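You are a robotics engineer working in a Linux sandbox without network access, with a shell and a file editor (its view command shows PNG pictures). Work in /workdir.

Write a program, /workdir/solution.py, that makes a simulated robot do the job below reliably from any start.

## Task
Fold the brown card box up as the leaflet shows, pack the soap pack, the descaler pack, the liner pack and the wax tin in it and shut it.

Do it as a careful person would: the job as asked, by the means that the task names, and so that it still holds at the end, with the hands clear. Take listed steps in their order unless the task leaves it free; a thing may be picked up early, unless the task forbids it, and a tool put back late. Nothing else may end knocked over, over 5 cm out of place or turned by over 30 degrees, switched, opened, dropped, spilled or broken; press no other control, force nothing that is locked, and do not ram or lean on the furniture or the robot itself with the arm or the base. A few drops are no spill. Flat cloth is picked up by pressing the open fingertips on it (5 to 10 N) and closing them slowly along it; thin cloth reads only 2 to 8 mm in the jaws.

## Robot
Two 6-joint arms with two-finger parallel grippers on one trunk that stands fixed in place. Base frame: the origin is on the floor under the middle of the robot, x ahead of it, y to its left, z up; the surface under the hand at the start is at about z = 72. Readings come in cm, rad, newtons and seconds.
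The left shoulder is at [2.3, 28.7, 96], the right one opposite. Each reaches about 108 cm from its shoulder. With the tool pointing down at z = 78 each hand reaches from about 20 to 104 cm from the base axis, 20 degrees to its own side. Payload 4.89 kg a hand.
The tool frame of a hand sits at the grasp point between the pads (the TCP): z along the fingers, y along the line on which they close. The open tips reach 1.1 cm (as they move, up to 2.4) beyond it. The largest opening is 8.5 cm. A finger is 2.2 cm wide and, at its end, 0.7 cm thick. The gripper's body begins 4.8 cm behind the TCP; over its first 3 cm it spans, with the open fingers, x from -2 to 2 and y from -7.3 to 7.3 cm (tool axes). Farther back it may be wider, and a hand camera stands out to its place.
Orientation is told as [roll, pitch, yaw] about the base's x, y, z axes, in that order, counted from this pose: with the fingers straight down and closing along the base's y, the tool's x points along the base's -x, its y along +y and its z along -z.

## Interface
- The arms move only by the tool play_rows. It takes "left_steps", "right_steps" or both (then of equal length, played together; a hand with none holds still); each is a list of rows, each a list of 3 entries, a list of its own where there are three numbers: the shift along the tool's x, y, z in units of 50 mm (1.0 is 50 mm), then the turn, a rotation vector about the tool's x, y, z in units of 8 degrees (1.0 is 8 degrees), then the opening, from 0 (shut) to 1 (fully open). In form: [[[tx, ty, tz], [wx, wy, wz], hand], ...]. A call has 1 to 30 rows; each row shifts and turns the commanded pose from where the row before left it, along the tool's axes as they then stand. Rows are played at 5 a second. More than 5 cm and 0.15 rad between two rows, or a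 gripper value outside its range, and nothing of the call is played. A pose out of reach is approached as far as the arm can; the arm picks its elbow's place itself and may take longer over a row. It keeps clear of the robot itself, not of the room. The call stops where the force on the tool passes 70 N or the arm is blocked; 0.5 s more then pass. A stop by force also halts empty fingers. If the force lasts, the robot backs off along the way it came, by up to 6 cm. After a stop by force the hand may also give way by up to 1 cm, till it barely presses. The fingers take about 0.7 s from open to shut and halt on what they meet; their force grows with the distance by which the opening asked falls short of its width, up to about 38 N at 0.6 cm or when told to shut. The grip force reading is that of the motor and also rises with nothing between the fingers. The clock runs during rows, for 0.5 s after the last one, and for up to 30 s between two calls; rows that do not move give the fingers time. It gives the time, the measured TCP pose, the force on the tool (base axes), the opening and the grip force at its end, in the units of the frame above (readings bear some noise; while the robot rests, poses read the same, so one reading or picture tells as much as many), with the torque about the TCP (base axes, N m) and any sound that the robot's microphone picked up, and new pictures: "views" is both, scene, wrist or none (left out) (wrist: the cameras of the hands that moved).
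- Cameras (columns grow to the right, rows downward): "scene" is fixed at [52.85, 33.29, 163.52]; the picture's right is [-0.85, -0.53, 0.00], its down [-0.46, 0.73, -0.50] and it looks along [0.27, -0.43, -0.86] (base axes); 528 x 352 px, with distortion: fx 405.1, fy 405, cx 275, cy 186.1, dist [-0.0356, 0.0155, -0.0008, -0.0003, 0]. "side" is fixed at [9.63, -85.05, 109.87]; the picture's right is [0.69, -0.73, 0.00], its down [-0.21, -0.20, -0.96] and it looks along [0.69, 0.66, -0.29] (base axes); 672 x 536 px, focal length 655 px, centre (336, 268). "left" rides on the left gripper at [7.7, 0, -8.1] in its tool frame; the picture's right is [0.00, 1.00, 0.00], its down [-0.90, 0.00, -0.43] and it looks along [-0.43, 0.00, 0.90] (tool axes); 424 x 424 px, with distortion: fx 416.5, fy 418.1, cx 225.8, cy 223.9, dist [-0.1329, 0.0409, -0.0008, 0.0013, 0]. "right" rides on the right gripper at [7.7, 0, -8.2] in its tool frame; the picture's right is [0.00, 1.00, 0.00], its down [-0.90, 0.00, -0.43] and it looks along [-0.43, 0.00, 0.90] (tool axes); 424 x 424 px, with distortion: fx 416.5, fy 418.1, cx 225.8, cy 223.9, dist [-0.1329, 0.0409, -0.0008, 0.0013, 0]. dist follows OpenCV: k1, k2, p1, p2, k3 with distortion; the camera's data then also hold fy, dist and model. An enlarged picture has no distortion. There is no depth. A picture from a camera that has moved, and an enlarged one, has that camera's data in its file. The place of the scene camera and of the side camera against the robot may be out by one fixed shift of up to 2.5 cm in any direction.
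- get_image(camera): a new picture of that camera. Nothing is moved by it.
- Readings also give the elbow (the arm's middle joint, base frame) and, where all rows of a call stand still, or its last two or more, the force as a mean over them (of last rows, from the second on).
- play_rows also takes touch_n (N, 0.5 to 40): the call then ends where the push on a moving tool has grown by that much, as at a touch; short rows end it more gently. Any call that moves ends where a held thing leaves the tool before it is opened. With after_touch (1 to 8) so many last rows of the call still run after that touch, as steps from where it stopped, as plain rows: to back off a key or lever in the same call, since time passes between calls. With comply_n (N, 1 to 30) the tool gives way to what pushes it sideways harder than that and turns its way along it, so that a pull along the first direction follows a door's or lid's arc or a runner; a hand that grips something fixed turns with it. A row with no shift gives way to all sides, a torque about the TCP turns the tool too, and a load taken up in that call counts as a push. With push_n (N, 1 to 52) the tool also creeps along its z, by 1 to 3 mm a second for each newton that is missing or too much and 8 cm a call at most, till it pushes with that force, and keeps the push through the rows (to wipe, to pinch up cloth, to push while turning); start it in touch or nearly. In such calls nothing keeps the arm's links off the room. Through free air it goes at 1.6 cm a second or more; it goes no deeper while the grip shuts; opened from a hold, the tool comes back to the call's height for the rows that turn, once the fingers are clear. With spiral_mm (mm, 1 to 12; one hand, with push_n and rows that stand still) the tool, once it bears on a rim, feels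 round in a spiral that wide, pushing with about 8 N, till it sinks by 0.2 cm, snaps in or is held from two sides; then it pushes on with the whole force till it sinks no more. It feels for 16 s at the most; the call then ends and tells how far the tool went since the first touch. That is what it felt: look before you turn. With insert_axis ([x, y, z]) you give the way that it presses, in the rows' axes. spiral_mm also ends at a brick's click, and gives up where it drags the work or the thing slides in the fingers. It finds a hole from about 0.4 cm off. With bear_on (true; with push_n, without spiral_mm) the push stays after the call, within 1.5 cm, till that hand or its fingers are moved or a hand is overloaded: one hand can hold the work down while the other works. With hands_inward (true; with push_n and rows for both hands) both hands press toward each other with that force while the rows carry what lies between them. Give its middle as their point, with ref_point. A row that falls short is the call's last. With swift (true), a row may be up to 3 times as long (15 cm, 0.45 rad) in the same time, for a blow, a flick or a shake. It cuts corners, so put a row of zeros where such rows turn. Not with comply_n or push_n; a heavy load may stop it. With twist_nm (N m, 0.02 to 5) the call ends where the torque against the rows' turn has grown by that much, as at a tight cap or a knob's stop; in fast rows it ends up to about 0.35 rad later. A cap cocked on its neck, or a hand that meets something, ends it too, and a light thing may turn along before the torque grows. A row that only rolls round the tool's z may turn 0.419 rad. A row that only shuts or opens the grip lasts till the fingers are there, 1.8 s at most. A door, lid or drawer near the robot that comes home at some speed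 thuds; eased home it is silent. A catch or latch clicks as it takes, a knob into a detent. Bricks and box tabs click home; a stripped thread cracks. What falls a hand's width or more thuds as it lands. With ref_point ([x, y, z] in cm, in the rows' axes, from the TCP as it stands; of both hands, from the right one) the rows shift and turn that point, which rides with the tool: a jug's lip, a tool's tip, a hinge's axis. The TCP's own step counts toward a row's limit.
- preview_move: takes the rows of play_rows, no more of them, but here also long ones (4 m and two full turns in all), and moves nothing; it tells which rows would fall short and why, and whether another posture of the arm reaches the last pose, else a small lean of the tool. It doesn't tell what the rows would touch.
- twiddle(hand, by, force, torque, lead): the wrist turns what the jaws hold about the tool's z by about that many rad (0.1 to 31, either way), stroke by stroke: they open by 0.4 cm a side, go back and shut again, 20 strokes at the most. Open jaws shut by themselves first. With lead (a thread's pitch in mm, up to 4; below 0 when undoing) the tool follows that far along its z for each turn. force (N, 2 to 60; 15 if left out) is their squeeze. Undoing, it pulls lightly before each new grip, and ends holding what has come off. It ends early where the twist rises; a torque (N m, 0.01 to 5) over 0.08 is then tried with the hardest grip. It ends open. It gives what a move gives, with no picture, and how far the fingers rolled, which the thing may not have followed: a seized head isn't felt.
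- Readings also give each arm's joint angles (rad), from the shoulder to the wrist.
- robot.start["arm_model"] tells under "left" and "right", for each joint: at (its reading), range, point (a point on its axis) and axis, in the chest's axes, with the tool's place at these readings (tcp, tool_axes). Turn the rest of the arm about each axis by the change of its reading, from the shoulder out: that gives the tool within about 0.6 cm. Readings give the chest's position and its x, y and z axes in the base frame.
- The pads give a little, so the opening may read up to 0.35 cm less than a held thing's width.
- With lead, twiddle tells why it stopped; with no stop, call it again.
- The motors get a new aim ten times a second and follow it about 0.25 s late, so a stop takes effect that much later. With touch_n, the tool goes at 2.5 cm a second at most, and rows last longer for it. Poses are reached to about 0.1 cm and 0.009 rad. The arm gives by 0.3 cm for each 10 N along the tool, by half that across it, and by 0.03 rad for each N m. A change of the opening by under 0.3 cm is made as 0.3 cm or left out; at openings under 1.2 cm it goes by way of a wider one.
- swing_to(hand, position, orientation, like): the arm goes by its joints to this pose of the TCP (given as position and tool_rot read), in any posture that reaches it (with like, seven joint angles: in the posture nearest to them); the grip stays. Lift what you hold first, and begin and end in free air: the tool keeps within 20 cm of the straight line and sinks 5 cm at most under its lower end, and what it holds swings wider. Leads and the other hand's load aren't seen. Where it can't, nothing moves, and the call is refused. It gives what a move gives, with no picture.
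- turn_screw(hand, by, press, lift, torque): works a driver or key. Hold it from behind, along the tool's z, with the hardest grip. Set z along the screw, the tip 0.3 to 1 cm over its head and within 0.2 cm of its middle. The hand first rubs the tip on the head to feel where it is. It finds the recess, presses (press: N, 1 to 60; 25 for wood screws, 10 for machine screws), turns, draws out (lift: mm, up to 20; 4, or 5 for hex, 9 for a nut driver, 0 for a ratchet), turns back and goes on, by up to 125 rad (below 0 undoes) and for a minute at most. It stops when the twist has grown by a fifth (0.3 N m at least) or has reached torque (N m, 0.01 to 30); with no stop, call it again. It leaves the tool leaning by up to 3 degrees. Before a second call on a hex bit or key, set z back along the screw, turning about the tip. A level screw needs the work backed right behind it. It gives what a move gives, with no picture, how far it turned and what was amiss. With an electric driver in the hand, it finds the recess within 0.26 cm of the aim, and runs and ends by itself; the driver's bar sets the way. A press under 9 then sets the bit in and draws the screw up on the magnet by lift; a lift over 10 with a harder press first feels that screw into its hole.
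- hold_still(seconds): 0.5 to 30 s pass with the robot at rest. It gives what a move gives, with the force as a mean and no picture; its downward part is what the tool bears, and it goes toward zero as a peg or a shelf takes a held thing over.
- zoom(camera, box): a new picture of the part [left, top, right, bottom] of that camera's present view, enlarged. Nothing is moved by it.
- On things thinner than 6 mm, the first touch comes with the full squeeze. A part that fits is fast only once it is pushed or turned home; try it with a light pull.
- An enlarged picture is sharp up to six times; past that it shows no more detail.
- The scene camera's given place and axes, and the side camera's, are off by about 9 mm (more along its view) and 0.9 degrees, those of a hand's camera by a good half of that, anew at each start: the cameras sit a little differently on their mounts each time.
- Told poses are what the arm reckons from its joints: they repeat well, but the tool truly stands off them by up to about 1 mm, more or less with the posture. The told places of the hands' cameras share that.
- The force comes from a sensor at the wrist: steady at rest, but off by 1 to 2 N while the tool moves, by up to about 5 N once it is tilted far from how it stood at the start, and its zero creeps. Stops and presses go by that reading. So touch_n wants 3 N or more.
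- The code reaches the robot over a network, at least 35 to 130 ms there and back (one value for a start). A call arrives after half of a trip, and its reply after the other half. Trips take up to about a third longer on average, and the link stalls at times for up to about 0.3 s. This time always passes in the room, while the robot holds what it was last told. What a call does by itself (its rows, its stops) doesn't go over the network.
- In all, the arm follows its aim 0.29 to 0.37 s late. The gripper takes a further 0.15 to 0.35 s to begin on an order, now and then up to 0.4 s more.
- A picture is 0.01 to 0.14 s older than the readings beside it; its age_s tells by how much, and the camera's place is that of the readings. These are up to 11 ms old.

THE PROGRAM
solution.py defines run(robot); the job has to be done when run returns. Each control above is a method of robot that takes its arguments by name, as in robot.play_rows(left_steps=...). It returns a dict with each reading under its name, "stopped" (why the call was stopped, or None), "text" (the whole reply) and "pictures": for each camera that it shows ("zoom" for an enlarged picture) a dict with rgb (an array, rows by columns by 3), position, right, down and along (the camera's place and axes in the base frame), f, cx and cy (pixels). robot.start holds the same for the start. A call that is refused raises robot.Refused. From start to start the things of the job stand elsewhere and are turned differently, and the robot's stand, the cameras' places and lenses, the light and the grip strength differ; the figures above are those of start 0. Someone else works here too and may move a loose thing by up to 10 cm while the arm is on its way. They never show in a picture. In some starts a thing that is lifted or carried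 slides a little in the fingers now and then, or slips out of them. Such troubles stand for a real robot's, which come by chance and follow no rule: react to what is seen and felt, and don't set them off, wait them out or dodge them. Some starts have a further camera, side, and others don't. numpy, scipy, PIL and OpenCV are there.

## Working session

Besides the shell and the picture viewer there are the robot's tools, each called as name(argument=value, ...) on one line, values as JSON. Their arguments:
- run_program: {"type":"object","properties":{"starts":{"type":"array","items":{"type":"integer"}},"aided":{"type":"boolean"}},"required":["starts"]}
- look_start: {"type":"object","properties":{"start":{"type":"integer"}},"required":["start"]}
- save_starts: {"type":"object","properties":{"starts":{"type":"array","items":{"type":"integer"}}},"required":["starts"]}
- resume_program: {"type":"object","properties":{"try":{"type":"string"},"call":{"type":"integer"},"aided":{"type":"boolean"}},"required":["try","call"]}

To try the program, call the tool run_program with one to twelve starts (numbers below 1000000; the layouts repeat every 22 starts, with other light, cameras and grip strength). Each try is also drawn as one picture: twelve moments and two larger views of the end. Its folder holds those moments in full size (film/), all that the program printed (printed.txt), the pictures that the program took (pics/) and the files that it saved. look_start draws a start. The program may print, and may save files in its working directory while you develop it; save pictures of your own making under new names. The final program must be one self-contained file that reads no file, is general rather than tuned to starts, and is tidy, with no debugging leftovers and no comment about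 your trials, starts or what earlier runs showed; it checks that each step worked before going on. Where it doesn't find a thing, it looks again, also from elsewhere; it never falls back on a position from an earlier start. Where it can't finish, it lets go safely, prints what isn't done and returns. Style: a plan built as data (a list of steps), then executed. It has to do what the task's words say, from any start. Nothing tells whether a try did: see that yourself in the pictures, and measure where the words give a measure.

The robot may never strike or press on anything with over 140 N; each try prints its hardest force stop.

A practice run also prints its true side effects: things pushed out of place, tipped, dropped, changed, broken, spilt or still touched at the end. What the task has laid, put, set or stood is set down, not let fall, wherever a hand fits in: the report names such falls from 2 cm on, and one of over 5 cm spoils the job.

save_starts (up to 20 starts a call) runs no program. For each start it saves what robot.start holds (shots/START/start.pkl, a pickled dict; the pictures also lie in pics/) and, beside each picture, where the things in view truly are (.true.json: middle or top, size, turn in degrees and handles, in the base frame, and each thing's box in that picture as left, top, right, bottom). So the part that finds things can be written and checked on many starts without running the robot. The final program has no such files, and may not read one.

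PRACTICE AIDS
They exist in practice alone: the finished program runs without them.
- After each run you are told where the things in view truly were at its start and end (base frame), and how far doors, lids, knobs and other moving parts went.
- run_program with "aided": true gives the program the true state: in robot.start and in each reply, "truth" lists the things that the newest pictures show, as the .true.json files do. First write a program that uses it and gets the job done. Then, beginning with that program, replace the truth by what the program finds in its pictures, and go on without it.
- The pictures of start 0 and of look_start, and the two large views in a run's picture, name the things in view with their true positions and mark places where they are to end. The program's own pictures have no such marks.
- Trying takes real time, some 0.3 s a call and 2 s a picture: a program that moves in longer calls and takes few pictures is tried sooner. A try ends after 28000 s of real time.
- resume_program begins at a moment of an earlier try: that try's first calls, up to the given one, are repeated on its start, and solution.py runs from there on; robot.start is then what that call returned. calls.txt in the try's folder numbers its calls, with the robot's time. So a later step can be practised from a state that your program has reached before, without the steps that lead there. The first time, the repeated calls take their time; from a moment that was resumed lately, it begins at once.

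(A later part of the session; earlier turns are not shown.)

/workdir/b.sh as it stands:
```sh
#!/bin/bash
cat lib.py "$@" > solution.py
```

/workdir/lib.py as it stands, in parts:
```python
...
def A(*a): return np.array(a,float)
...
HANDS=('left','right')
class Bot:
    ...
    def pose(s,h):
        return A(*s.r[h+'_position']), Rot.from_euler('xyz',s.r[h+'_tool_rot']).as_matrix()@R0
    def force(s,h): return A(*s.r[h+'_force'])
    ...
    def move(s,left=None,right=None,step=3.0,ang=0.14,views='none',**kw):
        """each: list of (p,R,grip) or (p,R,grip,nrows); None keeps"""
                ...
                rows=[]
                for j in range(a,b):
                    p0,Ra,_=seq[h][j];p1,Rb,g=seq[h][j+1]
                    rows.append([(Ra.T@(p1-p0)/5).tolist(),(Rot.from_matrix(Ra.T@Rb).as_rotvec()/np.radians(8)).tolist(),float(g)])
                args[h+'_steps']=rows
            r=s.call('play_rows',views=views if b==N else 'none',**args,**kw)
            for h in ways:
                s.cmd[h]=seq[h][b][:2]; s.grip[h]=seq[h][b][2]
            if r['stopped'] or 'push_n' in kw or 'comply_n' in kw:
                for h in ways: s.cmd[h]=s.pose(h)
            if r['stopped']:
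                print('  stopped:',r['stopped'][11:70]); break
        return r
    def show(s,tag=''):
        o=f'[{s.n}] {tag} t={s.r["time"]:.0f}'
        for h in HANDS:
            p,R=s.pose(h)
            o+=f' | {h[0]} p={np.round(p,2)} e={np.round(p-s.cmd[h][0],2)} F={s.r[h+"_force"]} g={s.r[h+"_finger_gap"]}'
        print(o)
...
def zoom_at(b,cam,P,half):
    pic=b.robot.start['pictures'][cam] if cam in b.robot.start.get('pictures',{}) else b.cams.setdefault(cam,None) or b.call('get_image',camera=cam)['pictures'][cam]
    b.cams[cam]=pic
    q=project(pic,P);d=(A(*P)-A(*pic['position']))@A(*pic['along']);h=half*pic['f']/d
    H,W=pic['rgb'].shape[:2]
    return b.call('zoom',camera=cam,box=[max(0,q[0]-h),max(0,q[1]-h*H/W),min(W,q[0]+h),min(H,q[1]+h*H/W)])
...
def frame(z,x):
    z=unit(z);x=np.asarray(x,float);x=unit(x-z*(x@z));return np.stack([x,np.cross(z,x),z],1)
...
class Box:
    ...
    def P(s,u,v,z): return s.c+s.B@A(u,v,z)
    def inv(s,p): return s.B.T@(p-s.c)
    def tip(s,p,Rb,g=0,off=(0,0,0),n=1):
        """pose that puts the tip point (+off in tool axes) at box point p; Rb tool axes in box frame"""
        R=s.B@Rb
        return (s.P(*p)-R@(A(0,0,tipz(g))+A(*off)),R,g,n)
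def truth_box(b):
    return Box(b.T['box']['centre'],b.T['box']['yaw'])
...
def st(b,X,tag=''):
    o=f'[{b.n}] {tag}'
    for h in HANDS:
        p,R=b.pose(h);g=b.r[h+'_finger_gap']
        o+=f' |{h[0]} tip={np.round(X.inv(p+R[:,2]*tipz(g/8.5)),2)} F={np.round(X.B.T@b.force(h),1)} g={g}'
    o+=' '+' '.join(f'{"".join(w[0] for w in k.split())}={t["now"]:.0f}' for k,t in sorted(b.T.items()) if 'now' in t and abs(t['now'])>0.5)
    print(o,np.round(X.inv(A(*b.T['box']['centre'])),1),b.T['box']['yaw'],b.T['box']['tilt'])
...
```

run_program(starts=[5], aided=true)

```text
start 5: the program ran to its end; ended at 95 s after 53 calls; force stops 0; side effects: refill box is still touched; picture: runs/008_start5/film.png
truly, at the start (base frame, cm): brown card box middle [74.7, -9.5, 72.1], turned 164.0 degrees; soap pack middle [77.5, 20.5, 73.0], turned -8.0 degrees; brown card box inside top [74.7, -9.6, 72.3], turned 164.0 degrees; descaler pack middle [76.7, 40.3, 72.9], turned 112.0 degrees; liner pack middle [92.8, 26.4, 73.0], turned -61.0 degrees; wax tin middle [63.1, 17.7, 72.9], turned -90.0 degrees; brown card box right side middle [64.0, -6.5, 72.1], turned to 0.0 degrees (shut 90.0, open 0.0); brown card box right back ear middle [61.1, -16.9, 72.1], turned to 0.0 degrees (shut 90.0, open 0.0); brown card box right front ear middle [67.0, 4.1, 72.1], turned to -0.0 degrees (shut 90.0, open 0.0); lift rod middle [73.5, 54.7, 82.8], turned -90.0 degrees; brown card box back wall middle [71.8, -20.0, 72.1], turned to -0.0 degrees (shut 90.0, open 0.0); brown card box right lid wing middle [59.2, -27.5, 72.1], turned to 0.0 degrees (shut 90.0, open 0.0); yellow tray middle [54.6, 57.0, 73.4], turned -90.0 degrees; brown card box front wall middle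 [77.7, 1.0, 72.1], turned to -0.0 degrees (shut 90.0, open 0.0); brown card box wall top middle [78.4, 3.7, 72.1], turned to -0.0 degrees (shut 90.0, open 0.0); brown card box lid middle [69.0, -29.9, 72.1], turned to 0.0 degrees (shut 90.0, open 0.0)
truly, at the end (base frame, cm): brown card box middle [75.2, -9.5, 72.1], turned 165.0 degrees; soap pack middle [77.5, 20.5, 73.0], turned -8.0 degrees; brown card box inside top [75.1, -9.7, 72.3], turned 165.0 degrees; descaler pack middle [76.7, 40.3, 72.9], turned 112.0 degrees; liner pack middle [92.8, 26.4, 73.0], turned -61.0 degrees; wax tin middle [63.1, 17.7, 72.9], turned -90.0 degrees; brown card box right side middle [64.4, -6.7, 72.1], turned to 0.0 degrees (shut 90.0, open 0.0); brown card box front wall middle [77.9, 1.0, 72.1], turned to 0.0 degrees (shut 90.0, open 0.0); brown card box wall top middle [78.6, 3.7, 72.2], turned to -0.0 degrees (shut 90.0, open 0.0); brown card box right front ear middle [67.2, 3.9, 72.2], turned to 0.0 degrees (shut 90.0, open 0.0); brown card box inner wall middle [79.3, 6.4, 72.2], turned to -0.0 degrees (shut 90.0, open 0.0); brown card box right back ear middle [61.7, -17.2, 72.2], turned to 0.0 degrees (shut 90.0, open 0.0); brown card box left front ear middle [88.7, -1.7, 72.2], turned to -0.0 degrees (shut 90.0, open 0.0); brown card box left side middle [85.9, -12.3, 72.2], turned to 0.0 degrees (shut 90.0, open 0.0); brown card box back wall middle [72.4, -20.0, 72.1], turned to 0.0 degrees (shut 90.0, open 0.0); brown card box left back ear middle [83.2, -22.8, 72.2], turned to -0.0 degrees (shut 90.0, open 0.0)
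truly, parts that move: brown card box right side turns from 90 (shut) to 0 (open) degrees: 0 at the start, 0 to 6.8 on the way, 0 at the end; brown card box right back ear turns from 90 (shut) to 0 (open) degrees: 0 at the start, 0 to 0 on the way, 0 at the end; brown card box right front ear turns from 90 (shut) to 0 (open) degrees: -0 at the start, -0 to -0 on the way, 0 at the end; brown card box back wall turns from 90 (shut) to 0 (open) degrees: -0 at the start, -0 to -0 on the way, 0 at the end; brown card box right lid wing turns from 90 (shut) to 0 (open) degrees: 0 at the start, 0 to 0 on the way, 0 at the end; brown card box front wall turns from 90 (shut) to 0 (open) degrees: -0 at the start, -0 to -0 on the way, 0 at the end; brown card box wall top turns from 90 (shut) to 0 (open) degrees: -0 at the start, -0 to -0 on the way, -0 at the end; brown card box lid turns from 90 (shut) to 0 (open) degrees: 0 at the start, 0 to 0 on the way, 0 at the end
[3] hold |l tip=[ 1.98 -5.    0.91] F=[ 7.   0.6 19.8] g=0.0 |r tip=[15.58  2.98 11.96] F=[-0.2  0.   0.6] g=0.0  [0.  0.  0.1] 164.0 0
[5] x |l tip=[ 1.96 -5.01  0.91] F=[ 6.4  0.5 19.8] g=0.0 |r tip=[15.65 -0.95  0.05] F=[0.1 0.3 0.7] g=0.0  [-0.1 -0.   0.1] 164.0 0
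   in 13.5 [ 0.2  0.1 -0.6]
   in 13.35 [2.8 0.1 0.1]
   in 13.2 [5.  0.5 0.6]
   in 13.05 [ 6.2  0.8 -0. ]
   in 12.9 [9.3 1.8 0.7]
   up 1 [ 7.4  0.8 -1. ] 0.5
   up 2 [ 7.3  0.8 -1.2] 1.4
   up 3 [ 7.3  1.1 -1.6] 2.9
   up 4 [ 7.4  1.2 -1.7] 3.3
   up 5 [ 8.6  2.6 -1.9] 4.3
   up 6 [ 7.8 -0.1 -2.2] 5.5
   up 7 [ 6.5  0.8 -2.8] 6.8
[17]  |l tip=[ 1.74 -5.07  0.91] F=[-2.5 -0.7 17.8] g=0.0 |r tip=[14.23 -0.94  0.6 ] F=[ 6.5  0.9 -2.3] g=0.0 rs=7 [-0.4 -0.1  0.1] 165.0 0
[21] y |l tip=[ 1.75 -5.07  0.91] F=[-2.1 -0.9 17.9] g=0.0 |r tip=[15.16 -1.    0.02] F=[0.3 0.3 0.6] g=0.0  [-0.4 -0.1  0.1] 165.0 0
   in 13.5 [ 0.2 -0.3 -0.6]
   in 13.35 [ 0.2 -0.1 -0.6]
   in 13.2 [ 0.2  0.3 -0.6]
   in 13.05 [ 2.   0.3 -1.1]
   in 12.9 [ 4.8 -1.  -1. ]
   in 12.75 [ 7.3  1.5 -0.2]
   in 12.6 [10.5  2.   0.3]
   up 1 [10.3  1.8 -1. ] 0.2
   up 2 [10.4  1.5 -0.9] 1.5
   up 3 [10.2  1.6 -1.1] 2.8
   up 4 [10.   1.4 -1.3] 4.1
   up 5 [ 9.9  1.2 -1.7] 5.3
   up 6 [ 9.8  1.2 -1.7] 5.4
   up 7 [ 9.6  1.1 -2.1] 6.6
[35]  |l tip=[ 1.64 -5.07  0.9 ] F=[-4.7 -0.7 17.2] g=0.0 |r tip=[13.54 -0.92  0.53] F=[ 9.7  1.2 -1.5] g=0.0 rs=7 [-0.5 -0.1  0.1] 165.0 0
[39] in2 |l tip=[ 1.66 -5.08  0.9 ] F=[-4.8 -0.8 17.2] g=0.0 |r tip=[ 9.83 -1.03  0.43] F=[-4.9  3.5 16.2] g=8.64  [-0.5 -0.1  0.1] 165.0 0
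   in 13.5 [ 3.9 -1.7 -4.4]
   in 13.35 [ 4.7 -2.1 -4.9]
   in 13.2 [ 5.9 -0.2 -5.9]
   in 13.05 [ 7.1 -2.3 -6.6]
   in 12.9 [ 8.2 -2.6 -7.7]
   up 1 [ 9.  -3.  -8.6] 0.0
   up 2 [ 9.  -3.2 -8.9] 0.0
   up 3 [  8.5  -3.3 -10. ] 0.0
   up 4 [  8.5  -3.6 -10.7] 0.0
   up 5 [  7.8  -3.9 -11.4] 0.0
   up 6 [  7.4  -4.  -12.3] 0.0
   up 7 [  6.9  -3.7 -12.6] 0.0
[51]  |l tip=[ 1.67 -5.07  0.9 ] F=[-3.9 -0.7 17.3] g=0.0 |r tip=[ 8.67 -1.09  0.38] F=[ 2.1 -0.4  3.5] g=8.53  [-0.5 -0.1  0.1] 165.0 0
```

```bash
cd /workdir; cat >> lib.py <<'E'
def mf(b,X,h): return X.B.T@A(*b.r[h+'_mean force'])
def sind(a): return np.sin(np.radians(a))
def cosd(a): return np.cos(np.radians(a))
STILL=(None,None,None,3)
E
cat > e1.py <<'E'
def run(robot):
    b=Bot(robot);X=truth_box(b)
    RL=frame([0,np.sin(.6),-np.cos(.6)],[0,-1,0])
    RR=frame([0,0,-1],[1,0,0])
    b.move(left=X.tip((-2,-5,12),RL),right=X.tip((15.5,3,12),RR))
    b.move(left=X.tip((-2,-5,1.5),RL),right=X.tip((15.5,0,2),RR))
    b.move(left=X.tip((-2,-5,-0.2),RL),step=0.2)
    off=(-1.1,0,0);v=0
    def rep(t):
        print(t,np.round(X.inv(b.pose('right')[0]+b.pose('right')[1]@A(-1.1,0,2.4)),2),np.round(mf(b,X,'right'),1),[b.T[k]['now'] for k in('right side','right front ear')],np.round(X.inv(A(*b.T['box']['centre'])),1),b.T['box']['tilt'])
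    b.move(right=[X.tip((14,v,.05),RR,0,off),X.tip((12.85,v,.05),RR,0,off,n=5),STILL],step=0.4);rep('in')
    L=4.8
    for a in [5,10,15,20,25,30,35,40]:
        b.move(right=[X.tip((8.6+L*cosd(a)-.55*(1-a/80),v,.05+L*sind(a)-.55*sind(a)),RR,0,off),STILL],step=0.15,views='wrist');rep(a)
    zoom_at(b,'side',X.P(10,0,2),12)
    for u,z in [(11.5,2.2),(10.5,2.2),(9.5,2.5),(8.7,3.5)]:
        b.move(right=[X.tip((u,v,z),RR,0,off),STILL],step=0.3,views='wrist');rep('push')
    zoom_at(b,'side',X.P(10,0,2),12)
    b.move(right=[X.tip((14,v,3),RR,0,off),STILL],step=0.6,views='wrist');rep('away')
    zoom_at(b,'side',X.P(10,0,2),12)
    b.move(right=[(None,None,None,25)],views='wrist');rep('wait')
    for a in [105,120,135,160]:
        b.move(right=[X.tip((14,v,1.5),RR,0,off),X.tip((11,v,1.5),RR,0,off),X.tip((8.75,v,3.5),RR,0,off)]+[X.tip((8.6+3.5*cosd(c)+.15*sind(c),v,.15+3.5*sind(c)-.15*cosd(c)),RR,0,off) for c in np.linspace(90,a,5)]+[STILL],step=0.6,views='wrist');rep(f'over {a}')
        b.move(right=[X.tip((8.75,v,4.5),RR,0,off),X.tip((14,v,4.5),RR,0,off),STILL],step=0.6,views='wrist');rep('away')
        b.move(right=[(None,None,None,25)],views='wrist');rep('wait')
    zoom_at(b,'side',X.P(10,0,2),12)
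E
./b.sh e1.py
```

```text
(no output)
```

run_program(starts=[5], aided=true)

```text
start 5: the program ran to its end; ended at 109 s after 34 calls; force stops 0; side effects: refill box is still touched; picture: runs/009_start5/film.png
truly, at the start (base frame, cm): brown card box middle [74.7, -9.5, 72.1], turned 164.0 degrees; soap pack middle [77.5, 20.5, 73.0], turned -8.0 degrees; brown card box inside top [74.7, -9.6, 72.3], turned 164.0 degrees; descaler pack middle [76.7, 40.3, 72.9], turned 112.0 degrees; liner pack middle [92.8, 26.4, 73.0], turned -61.0 degrees; wax tin middle [63.1, 17.7, 72.9], turned -90.0 degrees; brown card box right side middle [64.0, -6.5, 72.1], turned to 0.0 degrees (shut 90.0, open 0.0); brown card box right back ear middle [61.1, -16.9, 72.1], turned to 0.0 degrees (shut 90.0, open 0.0); brown card box right front ear middle [67.0, 4.1, 72.1], turned to -0.0 degrees (shut 90.0, open 0.0); lift rod middle [73.5, 54.7, 82.8], turned -90.0 degrees; brown card box back wall middle [71.8, -20.0, 72.1], turned to -0.0 degrees (shut 90.0, open 0.0); brown card box right lid wing middle [59.2, -27.5, 72.1], turned to 0.0 degrees (shut 90.0, open 0.0); yellow tray middle [54.6, 57.0, 73.4], turned -90.0 degrees; brown card box front wall middle [77.7, 1.0, 72.1], turned to -0.0 degrees (shut 90.0, open 0.0); brown card box wall top middle [78.4, 3.7, 72.1], turned to -0.0 degrees (shut 90.0, open 0.0); brown card box lid middle [69.0, -29.9, 72.1], turned to 0.0 degrees (shut 90.0, open 0.0)
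truly, at the end (base frame, cm): brown card box middle [75.1, -9.5, 72.1], turned 165.0 degrees; soap pack middle [77.5, 20.5, 73.0], turned -8.0 degrees; brown card box inside top [75.0, -9.7, 72.3], turned 165.0 degrees; descaler pack middle [76.7, 40.3, 72.9], turned 112.0 degrees; liner pack middle [92.8, 26.4, 73.0], turned -61.0 degrees; wax tin middle [63.1, 17.7, 72.9], turned -90.0 degrees; brown card box front wall middle [77.9, 1.0, 72.1], turned to 0.0 degrees (shut 90.0, open 0.0); brown card box right side middle [64.3, -6.7, 72.2], turned to 0.9 degrees (shut 90.0, open 0.0); brown card box wall top middle [78.6, 3.7, 72.2], turned to -0.0 degrees (shut 90.0, open 0.0); brown card box inner wall middle [79.3, 6.3, 72.2], turned to -0.0 degrees (shut 90.0, open 0.0); brown card box left front ear middle [88.7, -1.8, 72.2], turned to 0.0 degrees (shut 90.0, open 0.0); brown card box left side middle [85.8, -12.4, 72.2], turned to 0.0 degrees (shut 90.0, open 0.0); brown card box right front ear middle [67.2, 4.0, 72.2], turned to -0.0 degrees (shut 90.0, open 0.0); brown card box right back ear middle [61.6, -17.1, 72.2], turned to -0.0 degrees (shut 90.0, open 0.0); brown card box back wall middle [72.3, -20.1, 72.1], turned to 0.0 degrees (shut 90.0, open 0.0); brown card box left back ear middle [83.0, -22.9, 72.2], turned to 0.0 degrees (shut 90.0, open 0.0)
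truly, parts that move: brown card box right side turns from 90 (shut) to 0 (open) degrees: 0 at the start, 0 to 0.9 on the way, 0.9 at the end; brown card box right back ear turns from 90 (shut) to 0 (open) degrees: 0 at the start, 0 to 0 on the way, -0 at the end; brown card box right front ear turns from 90 (shut) to 0 (open) degrees: -0 at the start, -0 to -0 on the way, -0 at the end; brown card box back wall turns from 90 (shut) to 0 (open) degrees: -0 at the start, -0 to -0 on the way, 0 at the end; brown card box right lid wing turns from 90 (shut) to 0 (open) degrees: 0 at the start, 0 to 0 on the way, 0 at the end; brown card box front wall turns from 90 (shut) to 0 (open) degrees: -0 at the start, -0 to -0 on the way, 0 at the end; brown card box wall top turns from 90 (shut) to 0 (open) degrees: -0 at the start, -0 to -0 on the way, -0 at the end; brown card box lid turns from 90 (shut) to 0 (open) degrees: 0 at the start, 0 to 0 on the way, 0 at the end
in [13.17 -0.01  0.12] [7.  0.9 0.3] [0.0, 0.0] [-0.3 -0.1  0.1] 0
5 [12.92 -0.04  0.51] [0.5 0.2 0.1] [0.9, 0.0] [-0.4 -0.1  0.1] 0
10 [12.86 -0.03  0.89] [ 0.   0.4 -0.2] [0.9, 0.0] [-0.4 -0.1  0.1] 0
15 [12.83  0.02  1.22] [-0.1  0.3 -0.2] [0.9, 0.0] [-0.4 -0.1  0.1] 0
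20 [12.77  0.02  1.59] [ 0.   0.2 -0.4] [0.9, 0.0] [-0.4 -0.1  0.1] 0
25 [12.59  0.04  1.9 ] [-0.  -0.  -0.5] [0.9, 0.0] [-0.4 -0.1  0.1] 0
30 [12.43 -0.01  2.26] [ 0.  -0.1 -0.3] [0.9, 0.0] [-0.4 -0.1  0.1] 0
35 [12.32  0.01  2.52] [-0.   0.2 -0.3] [0.9, 0.0] [-0.4 -0.1  0.1] 0
40 [12.03 -0.01  2.87] [ 0.2  0.4 -0.5] [0.9, 0.0] [-0.4 -0.1  0.1] 0
push [11.58 -0.05  2.3 ] [ 0.1  0.3 -0.3] [0.9, 0.0] [-0.4 -0.1  0.1] 0
push [10.54 -0.02  2.27] [-0.   0.3 -0.1] [0.9, -0.0] [-0.4 -0.1  0.1] 0
push [ 9.59 -0.02  2.61] [ 0.4 -0.1 -0.1] [0.9, -0.0] [-0.4 -0.1  0.1] 0
push [ 8.8  -0.03  3.58] [ 0.2  0.  -0.3] [0.9, -0.0] [-0.4 -0.1  0.1] 0
away [14.02  0.    3.03] [-0.1 -0.2  0.1] [0.9, -0.0] [-0.4 -0.1  0.1] 0
wait [14.01  0.    3.03] [-0.2 -0.2  0.1] [0.9, -0.0] [-0.4 -0.1  0.1] 0
over 105 [ 7.9  -0.03  3.6 ] [ 0.3  0.3 -0.2] [0.9, -0.0] [-0.4 -0.1  0.1] 0
away [14.04  0.02  4.51] [-0.3  0.1  0.1] [0.9, -0.0] [-0.4 -0.1  0.1] 0
wait [14.04  0.02  4.51] [-0.5  0.1  0.2] [0.9, -0.0] [-0.4 -0.1  0.1] 0
over 120 [6.97 0.01 3.28] [-0.3  0.  -0.2] [0.9, -0.0] [-0.4 -0.1  0.1] 0
away [13.97  0.01  4.48] [-0.6 -0.4 -0.2] [0.9, -0.0] [-0.4 -0.1  0.1] 0
wait [13.97  0.01  4.48] [-0.7 -0.4 -0.1] [0.9, -0.0] [-0.4 -0.1  0.1] 0
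over 135 [ 6.21 -0.05  2.7 ] [-0.  -0.   0.2] [0.9, -0.0] [-0.4 -0.1  0.1] 0
away [13.95  0.01  4.44] [-0.1 -0.1 -0.2] [0.9, -0.0] [-0.4 -0.1  0.1] 0
wait [13.95  0.01  4.44] [-0.2 -0.2 -0.3] [0.9, -0.0] [-0.4 -0.1  0.1] 0
over 160 [ 5.34 -0.    1.43] [ 0.1 -0.2  0.1] [0.9, -0.0] [-0.4 -0.1  0.1] 0
away [13.88  0.03  4.47] [-0.6 -0.1  0.1] [0.9, -0.0] [-0.4 -0.1  0.1] 0
wait [13.88  0.03  4.47] [-0.7 -0.1  0.1] [0.9, -0.0] [-0.4 -0.1  0.1] 0
```

```bash
cd /workdir; cat > e1.py <<'E'
def run(robot):
    b=Bot(robot);X=truth_box(b)
    RL=frame([0,np.sin(.6),-np.cos(.6)],[0,-1,0])
    RR=frame([0,0,-1],[1,0,0])
    b.move(left=X.tip((0,-3,12),RL),right=X.tip((15.5,3,12),RR))
    b.move(left=X.tip((0,-3,1.5),RL),right=X.tip((15.5,0,2),RR))
    b.move(left=X.tip((0,-3,-0.8),RL),step=0.2);st(b,X)
    RY=frame([0,0,-1],[0,1,0])
    for name,R,off,N,sp,z0 in [('x',RR,(-1.1,0,0),7,.15,-.03),('x',RR,(-1.1,0,0),12,.15,-.03),('x',RR,(-1.1,0,0),7,.04,-.03),('x',RR,(-1.1,0,0),4,.04,-.03),('x',RR,(-1.1,0,0),7,.5,-.03),('y',RY,(0,-.65,0),7,.15,-.03),('y',RY,(0,-.65,0),4,.15,-.03),('y',RY,(0,-.65,0),12,.15,-.03)]:
        v=-2
        b.move(right=X.tip((14.2,v,1),R,0,off));
        b.move(right=[X.tip((14,v,z0),R,0,off),STILL],step=0.4);F0=mf(b,X,'right')
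        u=13.4+X.inv(A(*b.T['box']['centre']))[0]-.15
        for k in range(10):
            b.move(right=[X.tip((u,v,z0),R,0,off),STILL],step=0.2);F=mf(b,X,'right')
            if F[0]>N-.7:break
            u-=min(.4,(N-F[0])/18)
        tp=lambda:np.round(X.inv(b.pose('right')[0]+b.pose('right')[1]@(A(*off)+A(0,0,2.4))),2)
        t0=tp();a0=b.T['right side']['now']
        b.move(right=[X.tip((u-.02,v,.5),R,0,off),X.tip((u-.1,v,1),R,0,off),STILL],step=sp,views='wrist')
        print(name,N,sp,'u',round(u,2),t0,np.round(F,1),a0,'->',tp(),np.round(mf(b,X,'right'),1),b.T['right side']['now'],end=' ')
        b.move(right=[X.tip((14.5,v,1),R,0,off),STILL],step=.5,views='wrist');print('rel',b.T['right side']['now'],np.round(X.inv(A(*b.T['box']['centre'])),1))
        b.move(right=[X.tip((14.5,v,2),R,0,off),X.tip((10.5,v,2),R,0,off),X.tip((10.5,v,.2),R,0,off),X.tip((10.5,v,1),R,0,off)],step=1,views='wrist')
E
./b.sh e1.py
```

```text
(no output)
```

run_program(starts=[5], aided=true)

```text
start 5: the program ran to its end; ended at 179 s after 80 calls; force stops 0; side effects: refill box is still touched; picture: runs/010_start5/film.png
truly, at the start (base frame, cm): brown card box middle [74.7, -9.5, 72.1], turned 164.0 degrees; soap pack middle [77.5, 20.5, 73.0], turned -8.0 degrees; brown card box inside top [74.7, -9.6, 72.3], turned 164.0 degrees; descaler pack middle [76.7, 40.3, 72.9], turned 112.0 degrees; liner pack middle [92.8, 26.4, 73.0], turned -61.0 degrees; wax tin middle [63.1, 17.7, 72.9], turned -90.0 degrees; brown card box right side middle [64.0, -6.5, 72.1], turned to 0.0 degrees (shut 90.0, open 0.0); brown card box right back ear middle [61.1, -16.9, 72.1], turned to 0.0 degrees (shut 90.0, open 0.0); brown card box right front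 ear middle [67.0, 4.1, 72.1], turned to -0.0 degrees (shut 90.0, open 0.0); lift rod middle [73.5, 54.7, 82.8], turned -90.0 degrees; brown card box back wall middle [71.8, -20.0, 72.1], turned to -0.0 degrees (shut 90.0, open 0.0); brown card box right lid wing middle [59.2, -27.5, 72.1], turned to 0.0 degrees (shut 90.0, open 0.0); yellow tray middle [54.6, 57.0, 73.4], turned -90.0 degrees; brown card box front wall middle [77.7, 1.0, 72.1], turned to -0.0 degrees (shut 90.0, open 0.0); brown card box wall top middle [78.4, 3.7, 72.1], turned to -0.0 degrees (shut 90.0, open 0.0); brown card box lid middle [69.0, -29.9, 72.1], turned to 0.0 degrees (shut 90.0, open 0.0)
truly, at the end (base frame, cm): brown card box middle [75.2, -9.6, 72.1], turned 165.0 degrees; soap pack middle [77.5, 20.5, 73.0], turned -8.0 degrees; brown card box inside top [75.2, -9.7, 72.3], turned 165.0 degrees; descaler pack middle [76.7, 40.3, 72.9], turned 112.0 degrees; liner pack middle [92.8, 26.4, 73.0], turned -61.0 degrees; wax tin middle [63.1, 17.7, 72.9], turned -90.0 degrees; brown card box right side middle [64.5, -6.6, 72.1], turned to 0.0 degrees (shut 90.0, open 0.0); brown card box front wall middle [78.1, 0.9, 72.1], turned to 0.0 degrees (shut 90.0, open 0.0); brown card box right front ear middle [67.4, 4.0, 72.2], turned to 0.0 degrees (shut 90.0, open 0.0); brown card box wall top middle [78.8, 3.6, 72.1], turned to -0.0 degrees (shut 90.0, open 0.0); brown card box inner wall middle [79.6, 6.3, 72.1], turned to -0.0 degrees (shut 90.0, open 0.0); brown card box left side middle [86.0, -12.5, 72.2], turned to 0.0 degrees (shut 90.0, open 0.0); brown card box left front ear middle [88.8, -1.9, 72.2], turned to 0.0 degrees (shut 90.0, open 0.0); brown card box right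 back ear middle [61.7, -17.1, 72.2], turned to 0.0 degrees (shut 90.0, open 0.0); brown card box back wall middle [72.4, -20.1, 72.1], turned to 0.0 degrees (shut 90.0, open 0.0); brown card box left back ear middle [83.1, -22.9, 72.2], turned to 0.0 degrees (shut 90.0, open 0.0)
truly, parts that move: brown card box right side turns from 90 (shut) to 0 (open) degrees: 0 at the start, 0 to 10.8 on the way, 0 at the end; brown card box right back ear turns from 90 (shut) to 0 (open) degrees: 0 at the start, 0 to 0 on the way, 0 at the end; brown card box right front ear turns from 90 (shut) to 0 (open) degrees: -0 at the start, -0 to -0 on the way, 0 at the end; brown card box back wall turns from 90 (shut) to 0 (open) degrees: -0 at the start, -0 to -0 on the way, 0 at the end; brown card box right lid wing turns from 90 (shut) to 0 (open) degrees: 0 at the start, 0 to 0 on the way, 0 at the end; brown card box front wall turns from 90 (shut) to 0 (open) degrees: -0 at the start, -0 to -0 on the way, 0 at the end; brown card box wall top turns from 90 (shut) to 0 (open) degrees: -0 at the start, -0 to -0 on the way, -0 at the end; brown card box lid turns from 90 (shut) to 0 (open) degrees: 0 at the start, 0 to 0 on the way, 0 at the end
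[3]  |l tip=[ 0.03 -3.    0.91] F=[10.8  0.1 31.7] g=0.0 |r tip=[15.56  0.02  2.1 ] F=[-0.5  0.1  0.7] g=0.0  [0.  0.  0.1] 164.0 0
x 7 0.15 u 13.15 [13.38 -2.02  0.04] [6.7 0.1 1.1] -0.0 -> [13.   -2.01  1.12] [-0.   0.3 -0.4] 1.2 rel 1.2 [-0.2 -0.1  0.1]
x 12 0.15 u 12.76 [13.1  -2.   -0.02] [12.9  1.2  1.4] -0.0 -> [12.95 -1.98  0.91] [10.8  1.4 -2. ] 10.8 rel -0.0 [-0.5 -0.1  0.1]
x 7 0.04 u 12.77 [13.06 -2.    0.06] [10.1  0.8  1.1] -0.0 -> [12.95 -1.99  0.98] [ 9.8  0.6 -2.5] 10.7 rel -0.0 [-0.5 -0.1  0.1]
x 4 0.04 u 12.77 [13.04 -2.05  0.12] [11.7 -0.6  0.8] -0.0 -> [12.46 -2.03  1.19] [-0.   0.2 -0.3] 1.1 rel 1.1 [-0.5 -0.   0.1]
x 7 0.5 u 12.74 [13.02 -2.03  0.09] [13.4  1.2  1.2] -0.0 -> [12.36 -2.04  1.28] [-0.1 -0.1 -0.4] 0.6 rel 0.6 [-0.5 -0.   0.1]
y 7 0.15 u 9.43 [ 9.47 -2.02  0.28] [1.3 0.  1.2] -0.0 -> [ 9.01 -2.01  1.29] [ 0.  -0.  -0.4] -0.0 rel 0.0 [-0.5 -0.   0.1]
y 4 0.15 u 10.64 [10.5  -2.    0.33] [ 0.4 -0.1  0.1] -0.0 -> [10.17 -2.01  1.32] [ 0.1  0.  -0.4] 0.0 rel 0.0 [-0.5 -0.   0.1]
y 12 0.15 u 8.74 [ 8.89 -2.03  0.27] [ 0.9 -0.1  1.5] -0.0 -> [ 8.41 -1.99  1.31] [-0.   0.  -0.6] 0.0 rel 0.0 [-0.5 -0.   0.1]
```

```bash
cd /workdir; cat > e1.py <<'E'
def run(robot):
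    b=Bot(robot);X=truth_box(b)
    RR=frame([0,0,-1],[1,0,0])
    def rep(t):
        p,R=b.pose('right')
        print(t,np.round(X.B.T@(p-b.cmd['right'][0]),2),np.round(Rot.from_matrix(R@b.cmd['right'][1].T).as_rotvec(),3),np.round(X.B.T@b.force('right'),1),b.r['time'])
    b.move(right=X.tip((16,0,12),RR));rep('a')
    b.move(right=X.tip((16,0,1),RR));rep('b')
    for k in range(3): b.move(right=STILL);rep('still')
    b.move(right=X.tip((16,0,-.6),RR),step=.3);rep('press')
    for k in range(3): b.move(right=STILL);rep('still')
    b.move(right=(None,None,None,25));rep('still long')
    b.move(right=X.tip((16,0,1),RR));rep('up')
    for k in range(2): b.move(right=STILL);rep('still')
    b.move(right=[X.tip((16,0,-.6),RR),STILL,X.tip((16,0,1),RR)],step=.3);rep('press+up')
    b.move(right=X.tip((16,0,-.6),RR),step=.3);rep('press')
    b.move(right=X.tip((16.5,0,-.6),RR),step=.3);rep('press side')
    b.move(right=STILL);rep('still')
    b.move(right=X.tip((16,0,1),RR));rep('up')
    for z in [.9,.8,.7,.6,.5,.6,.7,.8]: b.move(right=X.tip((16,0,z),RR));rep(z)
    b.move(right=X.tip((16,0,0.2),RR),step=.3,push_n=10,bear_on=True);rep('push');print(b.r['text'][:200])
    b.move(right=STILL);rep('still')
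E
./b.sh e1.py
```

```text
(no output)
```

run_program(starts=[5], aided=true)

```text
start 5: the program ran to its end; ended at 42 s after 28 calls; force stops 0; side effects: none; picture: runs/011_start5/film.png
truly, at the start (base frame, cm): brown card box middle [74.7, -9.5, 72.1], turned 164.0 degrees; soap pack middle [77.5, 20.5, 73.0], turned -8.0 degrees; brown card box inside top [74.7, -9.6, 72.3], turned 164.0 degrees; descaler pack middle [76.7, 40.3, 72.9], turned 112.0 degrees; liner pack middle [92.8, 26.4, 73.0], turned -61.0 degrees; wax tin middle [63.1, 17.7, 72.9], turned -90.0 degrees; brown card box right side middle [64.0, -6.5, 72.1], turned to 0.0 degrees (shut 90.0, open 0.0); brown card box right back ear middle [61.1, -16.9, 72.1], turned to 0.0 degrees (shut 90.0, open 0.0); brown card box right front ear middle [67.0, 4.1, 72.1], turned to -0.0 degrees (shut 90.0, open 0.0); lift rod middle [73.5, 54.7, 82.8], turned -90.0 degrees; brown card box back wall middle [71.8, -20.0, 72.1], turned to -0.0 degrees (shut 90.0, open 0.0); brown card box right lid wing middle [59.2, -27.5, 72.1], turned to 0.0 degrees (shut 90.0, open 0.0); yellow tray middle [54.6, 57.0, 73.4], turned -90.0 degrees; brown card box front wall middle [77.7, 1.0, 72.1], turned to -0.0 degrees (shut 90.0, open 0.0); brown card box wall top middle [78.4, 3.7, 72.1], turned to -0.0 degrees (shut 90.0, open 0.0); brown card box lid middle [69.0, -29.9, 72.1], turned to 0.0 degrees (shut 90.0, open 0.0)
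truly, at the end (base frame, cm): brown card box middle [74.7, -9.5, 72.1], turned 164.0 degrees; soap pack middle [77.5, 20.5, 73.0], turned -8.0 degrees; brown card box inside top [74.7, -9.6, 72.3], turned 164.0 degrees; descaler pack middle [76.7, 40.3, 72.9], turned 112.0 degrees; liner pack middle [92.8, 26.4, 73.0], turned -61.0 degrees; wax tin middle [63.1, 17.7, 72.9], turned -90.0 degrees; brown card box right side middle [64.0, -6.5, 72.1], turned to 0.0 degrees (shut 90.0, open 0.0); brown card box right back ear middle [61.1, -16.9, 72.1], turned to 0.0 degrees (shut 90.0, open 0.0); brown card box right front ear middle [67.0, 4.1, 72.1], turned to -0.0 degrees (shut 90.0, open 0.0); brown card box front wall middle [77.7, 1.0, 72.1], turned to -0.0 degrees (shut 90.0, open 0.0); brown card box back wall middle [71.8, -20.0, 72.1], turned to -0.0 degrees (shut 90.0, open 0.0); brown card box wall top middle [78.4, 3.7, 72.1], turned to -0.0 degrees (shut 90.0, open 0.0); brown card box right lid wing middle [59.2, -27.5, 72.1], turned to 0.0 degrees (shut 90.0, open 0.0); brown card box inner wall middle [79.2, 6.3, 72.1], turned to 0.0 degrees (shut 90.0, open 0.0); brown card box lid middle [69.0, -29.9, 72.1], turned to 0.0 degrees (shut 90.0, open 0.0); brown card box left side middle [85.4, -12.5, 72.1], turned to 0.0 degrees (shut 90.0, open 0.0)
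truly, parts that move: brown card box right side turns from 90 (shut) to 0 (open) degrees: 0 at the start, 0 to 0 on the way, 0 at the end; brown card box right back ear turns from 90 (shut) to 0 (open) degrees: 0 at the start, 0 to 0 on the way, 0 at the end; brown card box right front ear turns from 90 (shut) to 0 (open) degrees: -0 at the start, -0 to -0 on the way, -0 at the end; brown card box back wall turns from 90 (shut) to 0 (open) degrees: -0 at the start, -0 to -0 on the way, -0 at the end; brown card box right lid wing turns from 90 (shut) to 0 (open) degrees: 0 at the start, 0 to 0 on the way, 0 at the end; brown card box front wall turns from 90 (shut) to 0 (open) degrees: -0 at the start, -0 to -0 on the way, -0 at the end; brown card box wall top turns from 90 (shut) to 0 (open) degrees: -0 at the start, -0 to -0 on the way, -0 at the end; brown card box lid turns from 90 (shut) to 0 (open) degrees: 0 at the start, 0 to 0 on the way, 0 at the end
a [ 0.01 -0.02 -0.01] [ 0.003 -0.001 -0.002] [-0.   0.1  0.2] 1.9
b [-0.04  0.03  0.01] [ 0.003 -0.001 -0.002] [-0.1  0.2  0.6] 3.5
still [-0.04  0.02  0.03] [ 0.005 -0.001 -0.002] [0.1 0.1 0.4] 4.8
still [-0.04  0.02  0.03] [ 0.005 -0.001 -0.002] [0.2 0.1 0.5] 6.2
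still [-0.04  0.02  0.03] [ 0.005 -0.001 -0.002] [0.1 0.1 0.5] 7.5
press [-0.06 -0.01  0.56] [ 0.003 -0.001 -0.002] [ 3.   3.4 14.6] 9.4
still [-0.06 -0.01  0.56] [ 0.003 -0.001 -0.002] [ 3.   3.4 14.8] 10.8
still [-0.06 -0.01  0.56] [ 0.003 -0.001 -0.002] [ 2.8  3.2 15. ] 12.1
still [-0.06 -0.01  0.56] [ 0.003 -0.001 -0.002] [ 3.   3.2 14.8] 13.5
still long [-0.06 -0.02  0.56] [ 0.003 -0.001 -0.002] [ 3.   3.5 14.8] 19.2
up [-0.03 -0.02 -0.05] [ 0.003 -0.001 -0.002] [ 0.1  0.3 -0.2] 20.2
still [-0.04 -0.02 -0.02] [ 0.005 -0.001 -0.002] [ 0.1  0.1 -0.4] 21.5
still [-0.04 -0.02 -0.02] [ 0.005 -0.001 -0.002] [ 0.3 -0.  -0.2] 22.9
press+up [-0.03 -0.01  0.  ] [ 0.005 -0.001 -0.002] [ 0.4  0.4 -0.1] 26.6
press [-0.02  0.01  0.58] [ 0.003 -0.001 -0.002] [ 3.   3.4 14.3] 28.5
press side [-0.37 -0.02  0.59] [-0.002 -0.007 -0.002] [-6.2  1.4 11.9] 29.7
still [-0.37 -0.02  0.59] [-0.002 -0.007 -0.002] [-6.2  1.7 12.1] 31.0
up [ 0.01  0.03 -0.04] [-0.001  0.002 -0.002] [ 0.   0.2 -0.1] 32.0
0.9 [ 0.01  0.03 -0.02] [-0.001  0.002 -0.002] [ 0.2  0.3 -0.1] 32.9
0.8 [ 0.01  0.04 -0.01] [-0.001  0.002 -0.002] [0.1 0.3 0.1] 33.9
0.7 [ 0.02  0.02 -0.01] [-0.001  0.002 -0.002] [ 0.1  0.2 -0.1] 34.8
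0.6 [-0.05 -0.04 -0.02] [-0.001  0.002 -0.002] [ 0.1  0.3 -0.1] 35.8
0.5 [ 0.01  0.05 -0.04] [-0.001  0.002 -0.002] [-0.2  0.   0.1] 36.7
0.6 [-0.06 -0.04 -0.03] [-0.001  0.002 -0.002] [-0.2  0.   0. ] 37.7
0.7 [-0.05 -0.04 -0.04] [-0.001  0.002 -0.002] [-0.1 -0.2 -0.2] 38.6
0.8 [ 0.02  0.05 -0.03] [-0.001  0.002 -0.002] [-0.3 -0.2 -0.2] 39.5
push [0. 0. 0.] [0. 0. 0.] [ 3.3  3.3 14.6] 40.7
time: 40.7
left_position: [49.9, 33.05, 101.88]
left_tool_rot: [0.0, -0.002, 0.0]
left_force: [0.3, 0.4, 0.1]
left_moment: [-0.06, 0.04, -0.01]
left_finger_gap: 8.53
left_gripper_force: 0.1
left_joint
still [0. 0. 0.] [0. 0. 0.] [ 3.1  3.  14.4] 42.0
```

```bash
cd /workdir; python3 - <<'E'
s=open('lib.py').read()
s=s.replace("""            if r['stopped'] or 'push_n'""","""            with open('log.txt','a') as f:
                f.write(f'{s.n} t={r["time"]} '+' | '.join(f'{h[0]} cmd={np.round(s.cmd[h][0],2)} e={np.round(s.pose(h)[0]-s.cmd[h][0],2)} re={np.round(Rot.from_matrix(s.pose(h)[1]@s.cmd[h][1].T).as_rotvec(),3)} F={r[h+"_force"]}' for h in HANDS)+' '+str([l for l in r['text'].split('\\n') if not l.startswith(('left','right','time','chest'))])+'\\n')
            if r['stopped'] or 'push_n'""")
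s=s.replace("""    def show(s""","""    def sync(s,*hands):
        for h in hands or HANDS:
            p,R=s.pose(h)
            if np.linalg.norm(p-s.cmd[h][0])>0.13:
                print('  sync',h,np.round(p-s.cmd[h][0],2)); s.cmd[h]=(p,s.cmd[h][1])
    def show(s""")
open('lib.py','w').write(s)
E
cat > e1.py <<'E'
def run(robot):
    b=Bot(robot);X=truth_box(b)
    RL=frame([0,np.sin(.6),-np.cos(.6)],[0,-1,0])
    RR=frame([0,0,-1],[1,0,0])
    b.move(left=X.tip((0,-3,12),RL),right=X.tip((15.5,3,12),RR))
    b.move(left=X.tip((0,-3,1.5),RL),right=X.tip((15.5,0,2),RR))
    b.move(left=X.tip((0,-3,-0.6),RL),step=0.2);st(b,X)
    RY=frame([0,0,-1],[0,1,0])
    T=[('x',RR,(-1.1,0,0),6,.15),('x',RR,(-1.1,0,0),9,.15),('x',RR,(-1.1,0,0),13,.15),('x',RR,(-1.1,0,0),13,.5),('y',RY,(0,-.65,0),6,.15),('y',RY,(0,-.65,0),9,.15),('y',RY,(0,-.65,0),13,.15),('y',RY,(0,-.65,0),13,.5)]
    for name,R,off,N,sp in T:
        v=-2;z0=-.15
        b.move(right=[X.tip((14.2,v,1),R,0,off),STILL]);b.sync('right')
        b.move(right=[X.tip((14,v,z0),R,0,off),STILL],step=0.4);F0=mf(b,X,'right')
        u=13.5+X.inv(A(*b.T['box']['centre']))[0]-.15
        for k in range(6):
            b.move(right=[X.tip((u,v,z0),R,0,off),STILL],step=0.2);F=mf(b,X,'right')
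            if F[0]>N+1.3:break
            u-=min(.4,(N+2-F[0])/18)
        tp=lambda:np.round(X.inv(b.pose('right')[0]+b.pose('right')[1]@(A(*off)+A(0,0,2.4))),2)
        t0=tp();a0=b.T['right side']['now']
        b.move(right=[X.tip((u-.02,v,.5),R,0,off),X.tip((u-.1,v,1),R,0,off),STILL],step=sp,views='wrist')
        print(name,N,sp,'u',round(u,2),t0,np.round(F0,1),np.round(F,1),a0,'->',tp(),np.round(mf(b,X,'right'),1),b.T['right side']['now'],end=' ')
        b.move(right=[X.tip((14.5,v,1),R,0,off),STILL],step=.5,views='wrist');print('rel',b.T['right side']['now'],np.round(X.inv(A(*b.T['box']['centre'])),1))
E
./b.sh e1.py
```

```text
(no output)
```

run_program(starts=[5], aided=true)

```text
start 5: the program ran to its end; ended at 119 s after 53 calls; force stops 0; side effects: refill box is still touched; picture: runs/012_start5/film.png
truly, at the start (base frame, cm): brown card box middle [74.7, -9.5, 72.1], turned 164.0 degrees; soap pack middle [77.5, 20.5, 73.0], turned -8.0 degrees; brown card box inside top [74.7, -9.6, 72.3], turned 164.0 degrees; descaler pack middle [76.7, 40.3, 72.9], turned 112.0 degrees; liner pack middle [92.8, 26.4, 73.0], turned -61.0 degrees; wax tin middle [63.1, 17.7, 72.9], turned -90.0 degrees; brown card box right side middle [64.0, -6.5, 72.1], turned to 0.0 degrees (shut 90.0, open 0.0); brown card box right back ear middle [61.1, -16.9, 72.1], turned to 0.0 degrees (shut 90.0, open 0.0); brown card box right front ear middle [67.0, 4.1, 72.1], turned to -0.0 degrees (shut 90.0, open 0.0); lift rod middle [73.5, 54.7, 82.8], turned -90.0 degrees; brown card box back wall middle [71.8, -20.0, 72.1], turned to -0.0 degrees (shut 90.0, open 0.0); brown card box right lid wing middle [59.2, -27.5, 72.1], turned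 to 0.0 degrees (shut 90.0, open 0.0); yellow tray middle [54.6, 57.0, 73.4], turned -90.0 degrees; brown card box front wall middle [77.7, 1.0, 72.1], turned to -0.0 degrees (shut 90.0, open 0.0); brown card box wall top middle [78.4, 3.7, 72.1], turned to -0.0 degrees (shut 90.0, open 0.0); brown card box lid middle [69.0, -29.9, 72.1], turned to 0.0 degrees (shut 90.0, open 0.0)
truly, at the end (base frame, cm): brown card box middle [75.3, -9.6, 72.1], turned 165.0 degrees; soap pack middle [77.5, 20.5, 73.0], turned -8.0 degrees; brown card box inside top [75.3, -9.7, 72.3], turned 165.0 degrees; descaler pack middle [76.7, 40.3, 72.9], turned 112.0 degrees; liner pack middle [92.8, 26.4, 73.0], turned -61.0 degrees; wax tin middle [63.1, 17.7, 72.9], turned -90.0 degrees; brown card box right side middle [64.6, -6.7, 72.1], turned to -0.0 degrees (shut 90.0, open 0.0); brown card box front wall middle [78.1, 0.9, 72.1], turned to 0.0 degrees (shut 90.0, open 0.0); brown card box wall top middle [78.8, 3.6, 72.2], turned to -0.0 degrees (shut 90.0, open 0.0); brown card box right front ear middle [67.4, 3.9, 72.2], turned to 0.0 degrees (shut 90.0, open 0.0); brown card box inner wall middle [79.5, 6.3, 72.2], turned to -0.0 degrees (shut 90.0, open 0.0); brown card box left side middle [86.0, -12.4, 72.2], turned to 0.0 degrees (shut 90.0, open 0.0); brown card box left front ear middle [88.9, -1.8, 72.2], turned to 0.0 degrees (shut 90.0, open 0.0); brown card box right back ear middle [61.8, -17.2, 72.2], turned to 0.0 degrees (shut 90.0, open 0.0); brown card box back wall middle [72.5, -20.1, 72.1], turned to 0.0 degrees (shut 90.0, open 0.0); brown card box left back ear middle [83.2, -22.9, 72.2], turned to 0.0 degrees (shut 90.0, open 0.0)
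truly, parts that move: brown card box right side turns from 90 (shut) to 0 (open) degrees: 0 at the start, 0 to 10.7 on the way, -0 at the end; brown card box right back ear turns from 90 (shut) to 0 (open) degrees: 0 at the start, 0 to 0 on the way, 0 at the end; brown card box right front ear turns from 90 (shut) to 0 (open) degrees: -0 at the start, -0 to -0 on the way, 0 at the end; brown card box back wall turns from 90 (shut) to 0 (open) degrees: -0 at the start, -0 to -0 on the way, 0 at the end; brown card box right lid wing turns from 90 (shut) to 0 (open) degrees: 0 at the start, 0 to 0 on the way, 0 at the end; brown card box front wall turns from 90 (shut) to 0 (open) degrees: -0 at the start, -0 to -0 on the way, 0 at the end; brown card box wall top turns from 90 (shut) to 0 (open) degrees: -0 at the start, -0 to -0 on the way, -0 at the end; brown card box lid turns from 90 (shut) to 0 (open) degrees: 0 at the start, 0 to 0 on the way, 0 at the end
[3]  |l tip=[ 0.02 -3.02  0.91] F=[ 9.9 -0.1 29.6] g=0.0 |r tip=[15.57 -0.02  2.12] F=[-0.1  0.1  0.7] g=0.0  [0.  0.  0.1] 164.0 0
x 6 0.15 u 13.17 [13.39 -2.01 -0.03] [0.2 0.3 1.4] [ 8.  -0.8  2.9] -0.0 -> [13.   -2.06  1.09] [ 0.2  0.1 -0.3] 1.1 rel 1.1 [-0.2 -0.1  0.1]
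  sync right [0.05 0.01 0.13]
x 9 0.15 u 12.89 [13.36 -1.98 -0.03] [1.5 1.  4.5] [11.6  1.3  6.6] 1.0 -> [13.17 -1.95  0.76] [ 9.  -0.4 -2.5] 10.4 rel -0.0 [-0.3 -0.1  0.1]
x 13 0.15 u 12.66 [13.21 -1.99 -0.01] [1.8 0.6 4.3] [15.   1.8  7.3] -0.0 -> [13.02 -1.98  0.78] [10.2 -0.1 -1.9] 9.4 rel 0.2 [-0.5 -0.   0.1]
x 13 0.5 u 12.46 [13.09 -1.98 -0.02] [0.9 0.4 2.8] [17.6  0.3  7.6] 0.1 -> [12.93 -1.95  0.78] [13.3  0.  -1.8] 9.9 rel 0.1 [-0.6 -0.1  0.1]
y 6 0.15 u 12.61 [12.91 -1.98 -0.03] [0.6 0.5 2. ] [7.5 1.1 2. ] 0.1 -> [12.82 -1.97  0.86] [ 5.3 -0.4 -2.9] 9.7 rel -0.0 [-0.6 -0.1  0.1]
  sync right [-0.15 -0.02  0.05]
y 9 0.15 u 12.56 [12.87 -2.03 -0.03] [2.2 0.9 4.2] [11.2  1.4  5.5] -0.0 -> [12.76 -2.04  0.82] [ 9.2 -0.7 -2.2] 10.1 rel -0.0 [-0.6 -0.1  0.1]
y 13 0.15 u 12.27 [12.8  -1.98 -0.02] [0.8 0.3 1.9] [14.5  1.8  4.4] -0.0 -> [12.71 -2.    0.82] [12.5  0.2 -1.4] 10.0 rel -0.0 [-0.6 -0.1  0.1]
y 13 0.5 u 12.21 [12.76 -2.06 -0.03] [0.8 0.6 2.3] [15.4 -0.3  4.2] -0.0 -> [12.69 -2.05  0.87] [14.4 -1.  -1.4] 10.7 rel -0.0 [-0.6 -0.1  0.1]
```

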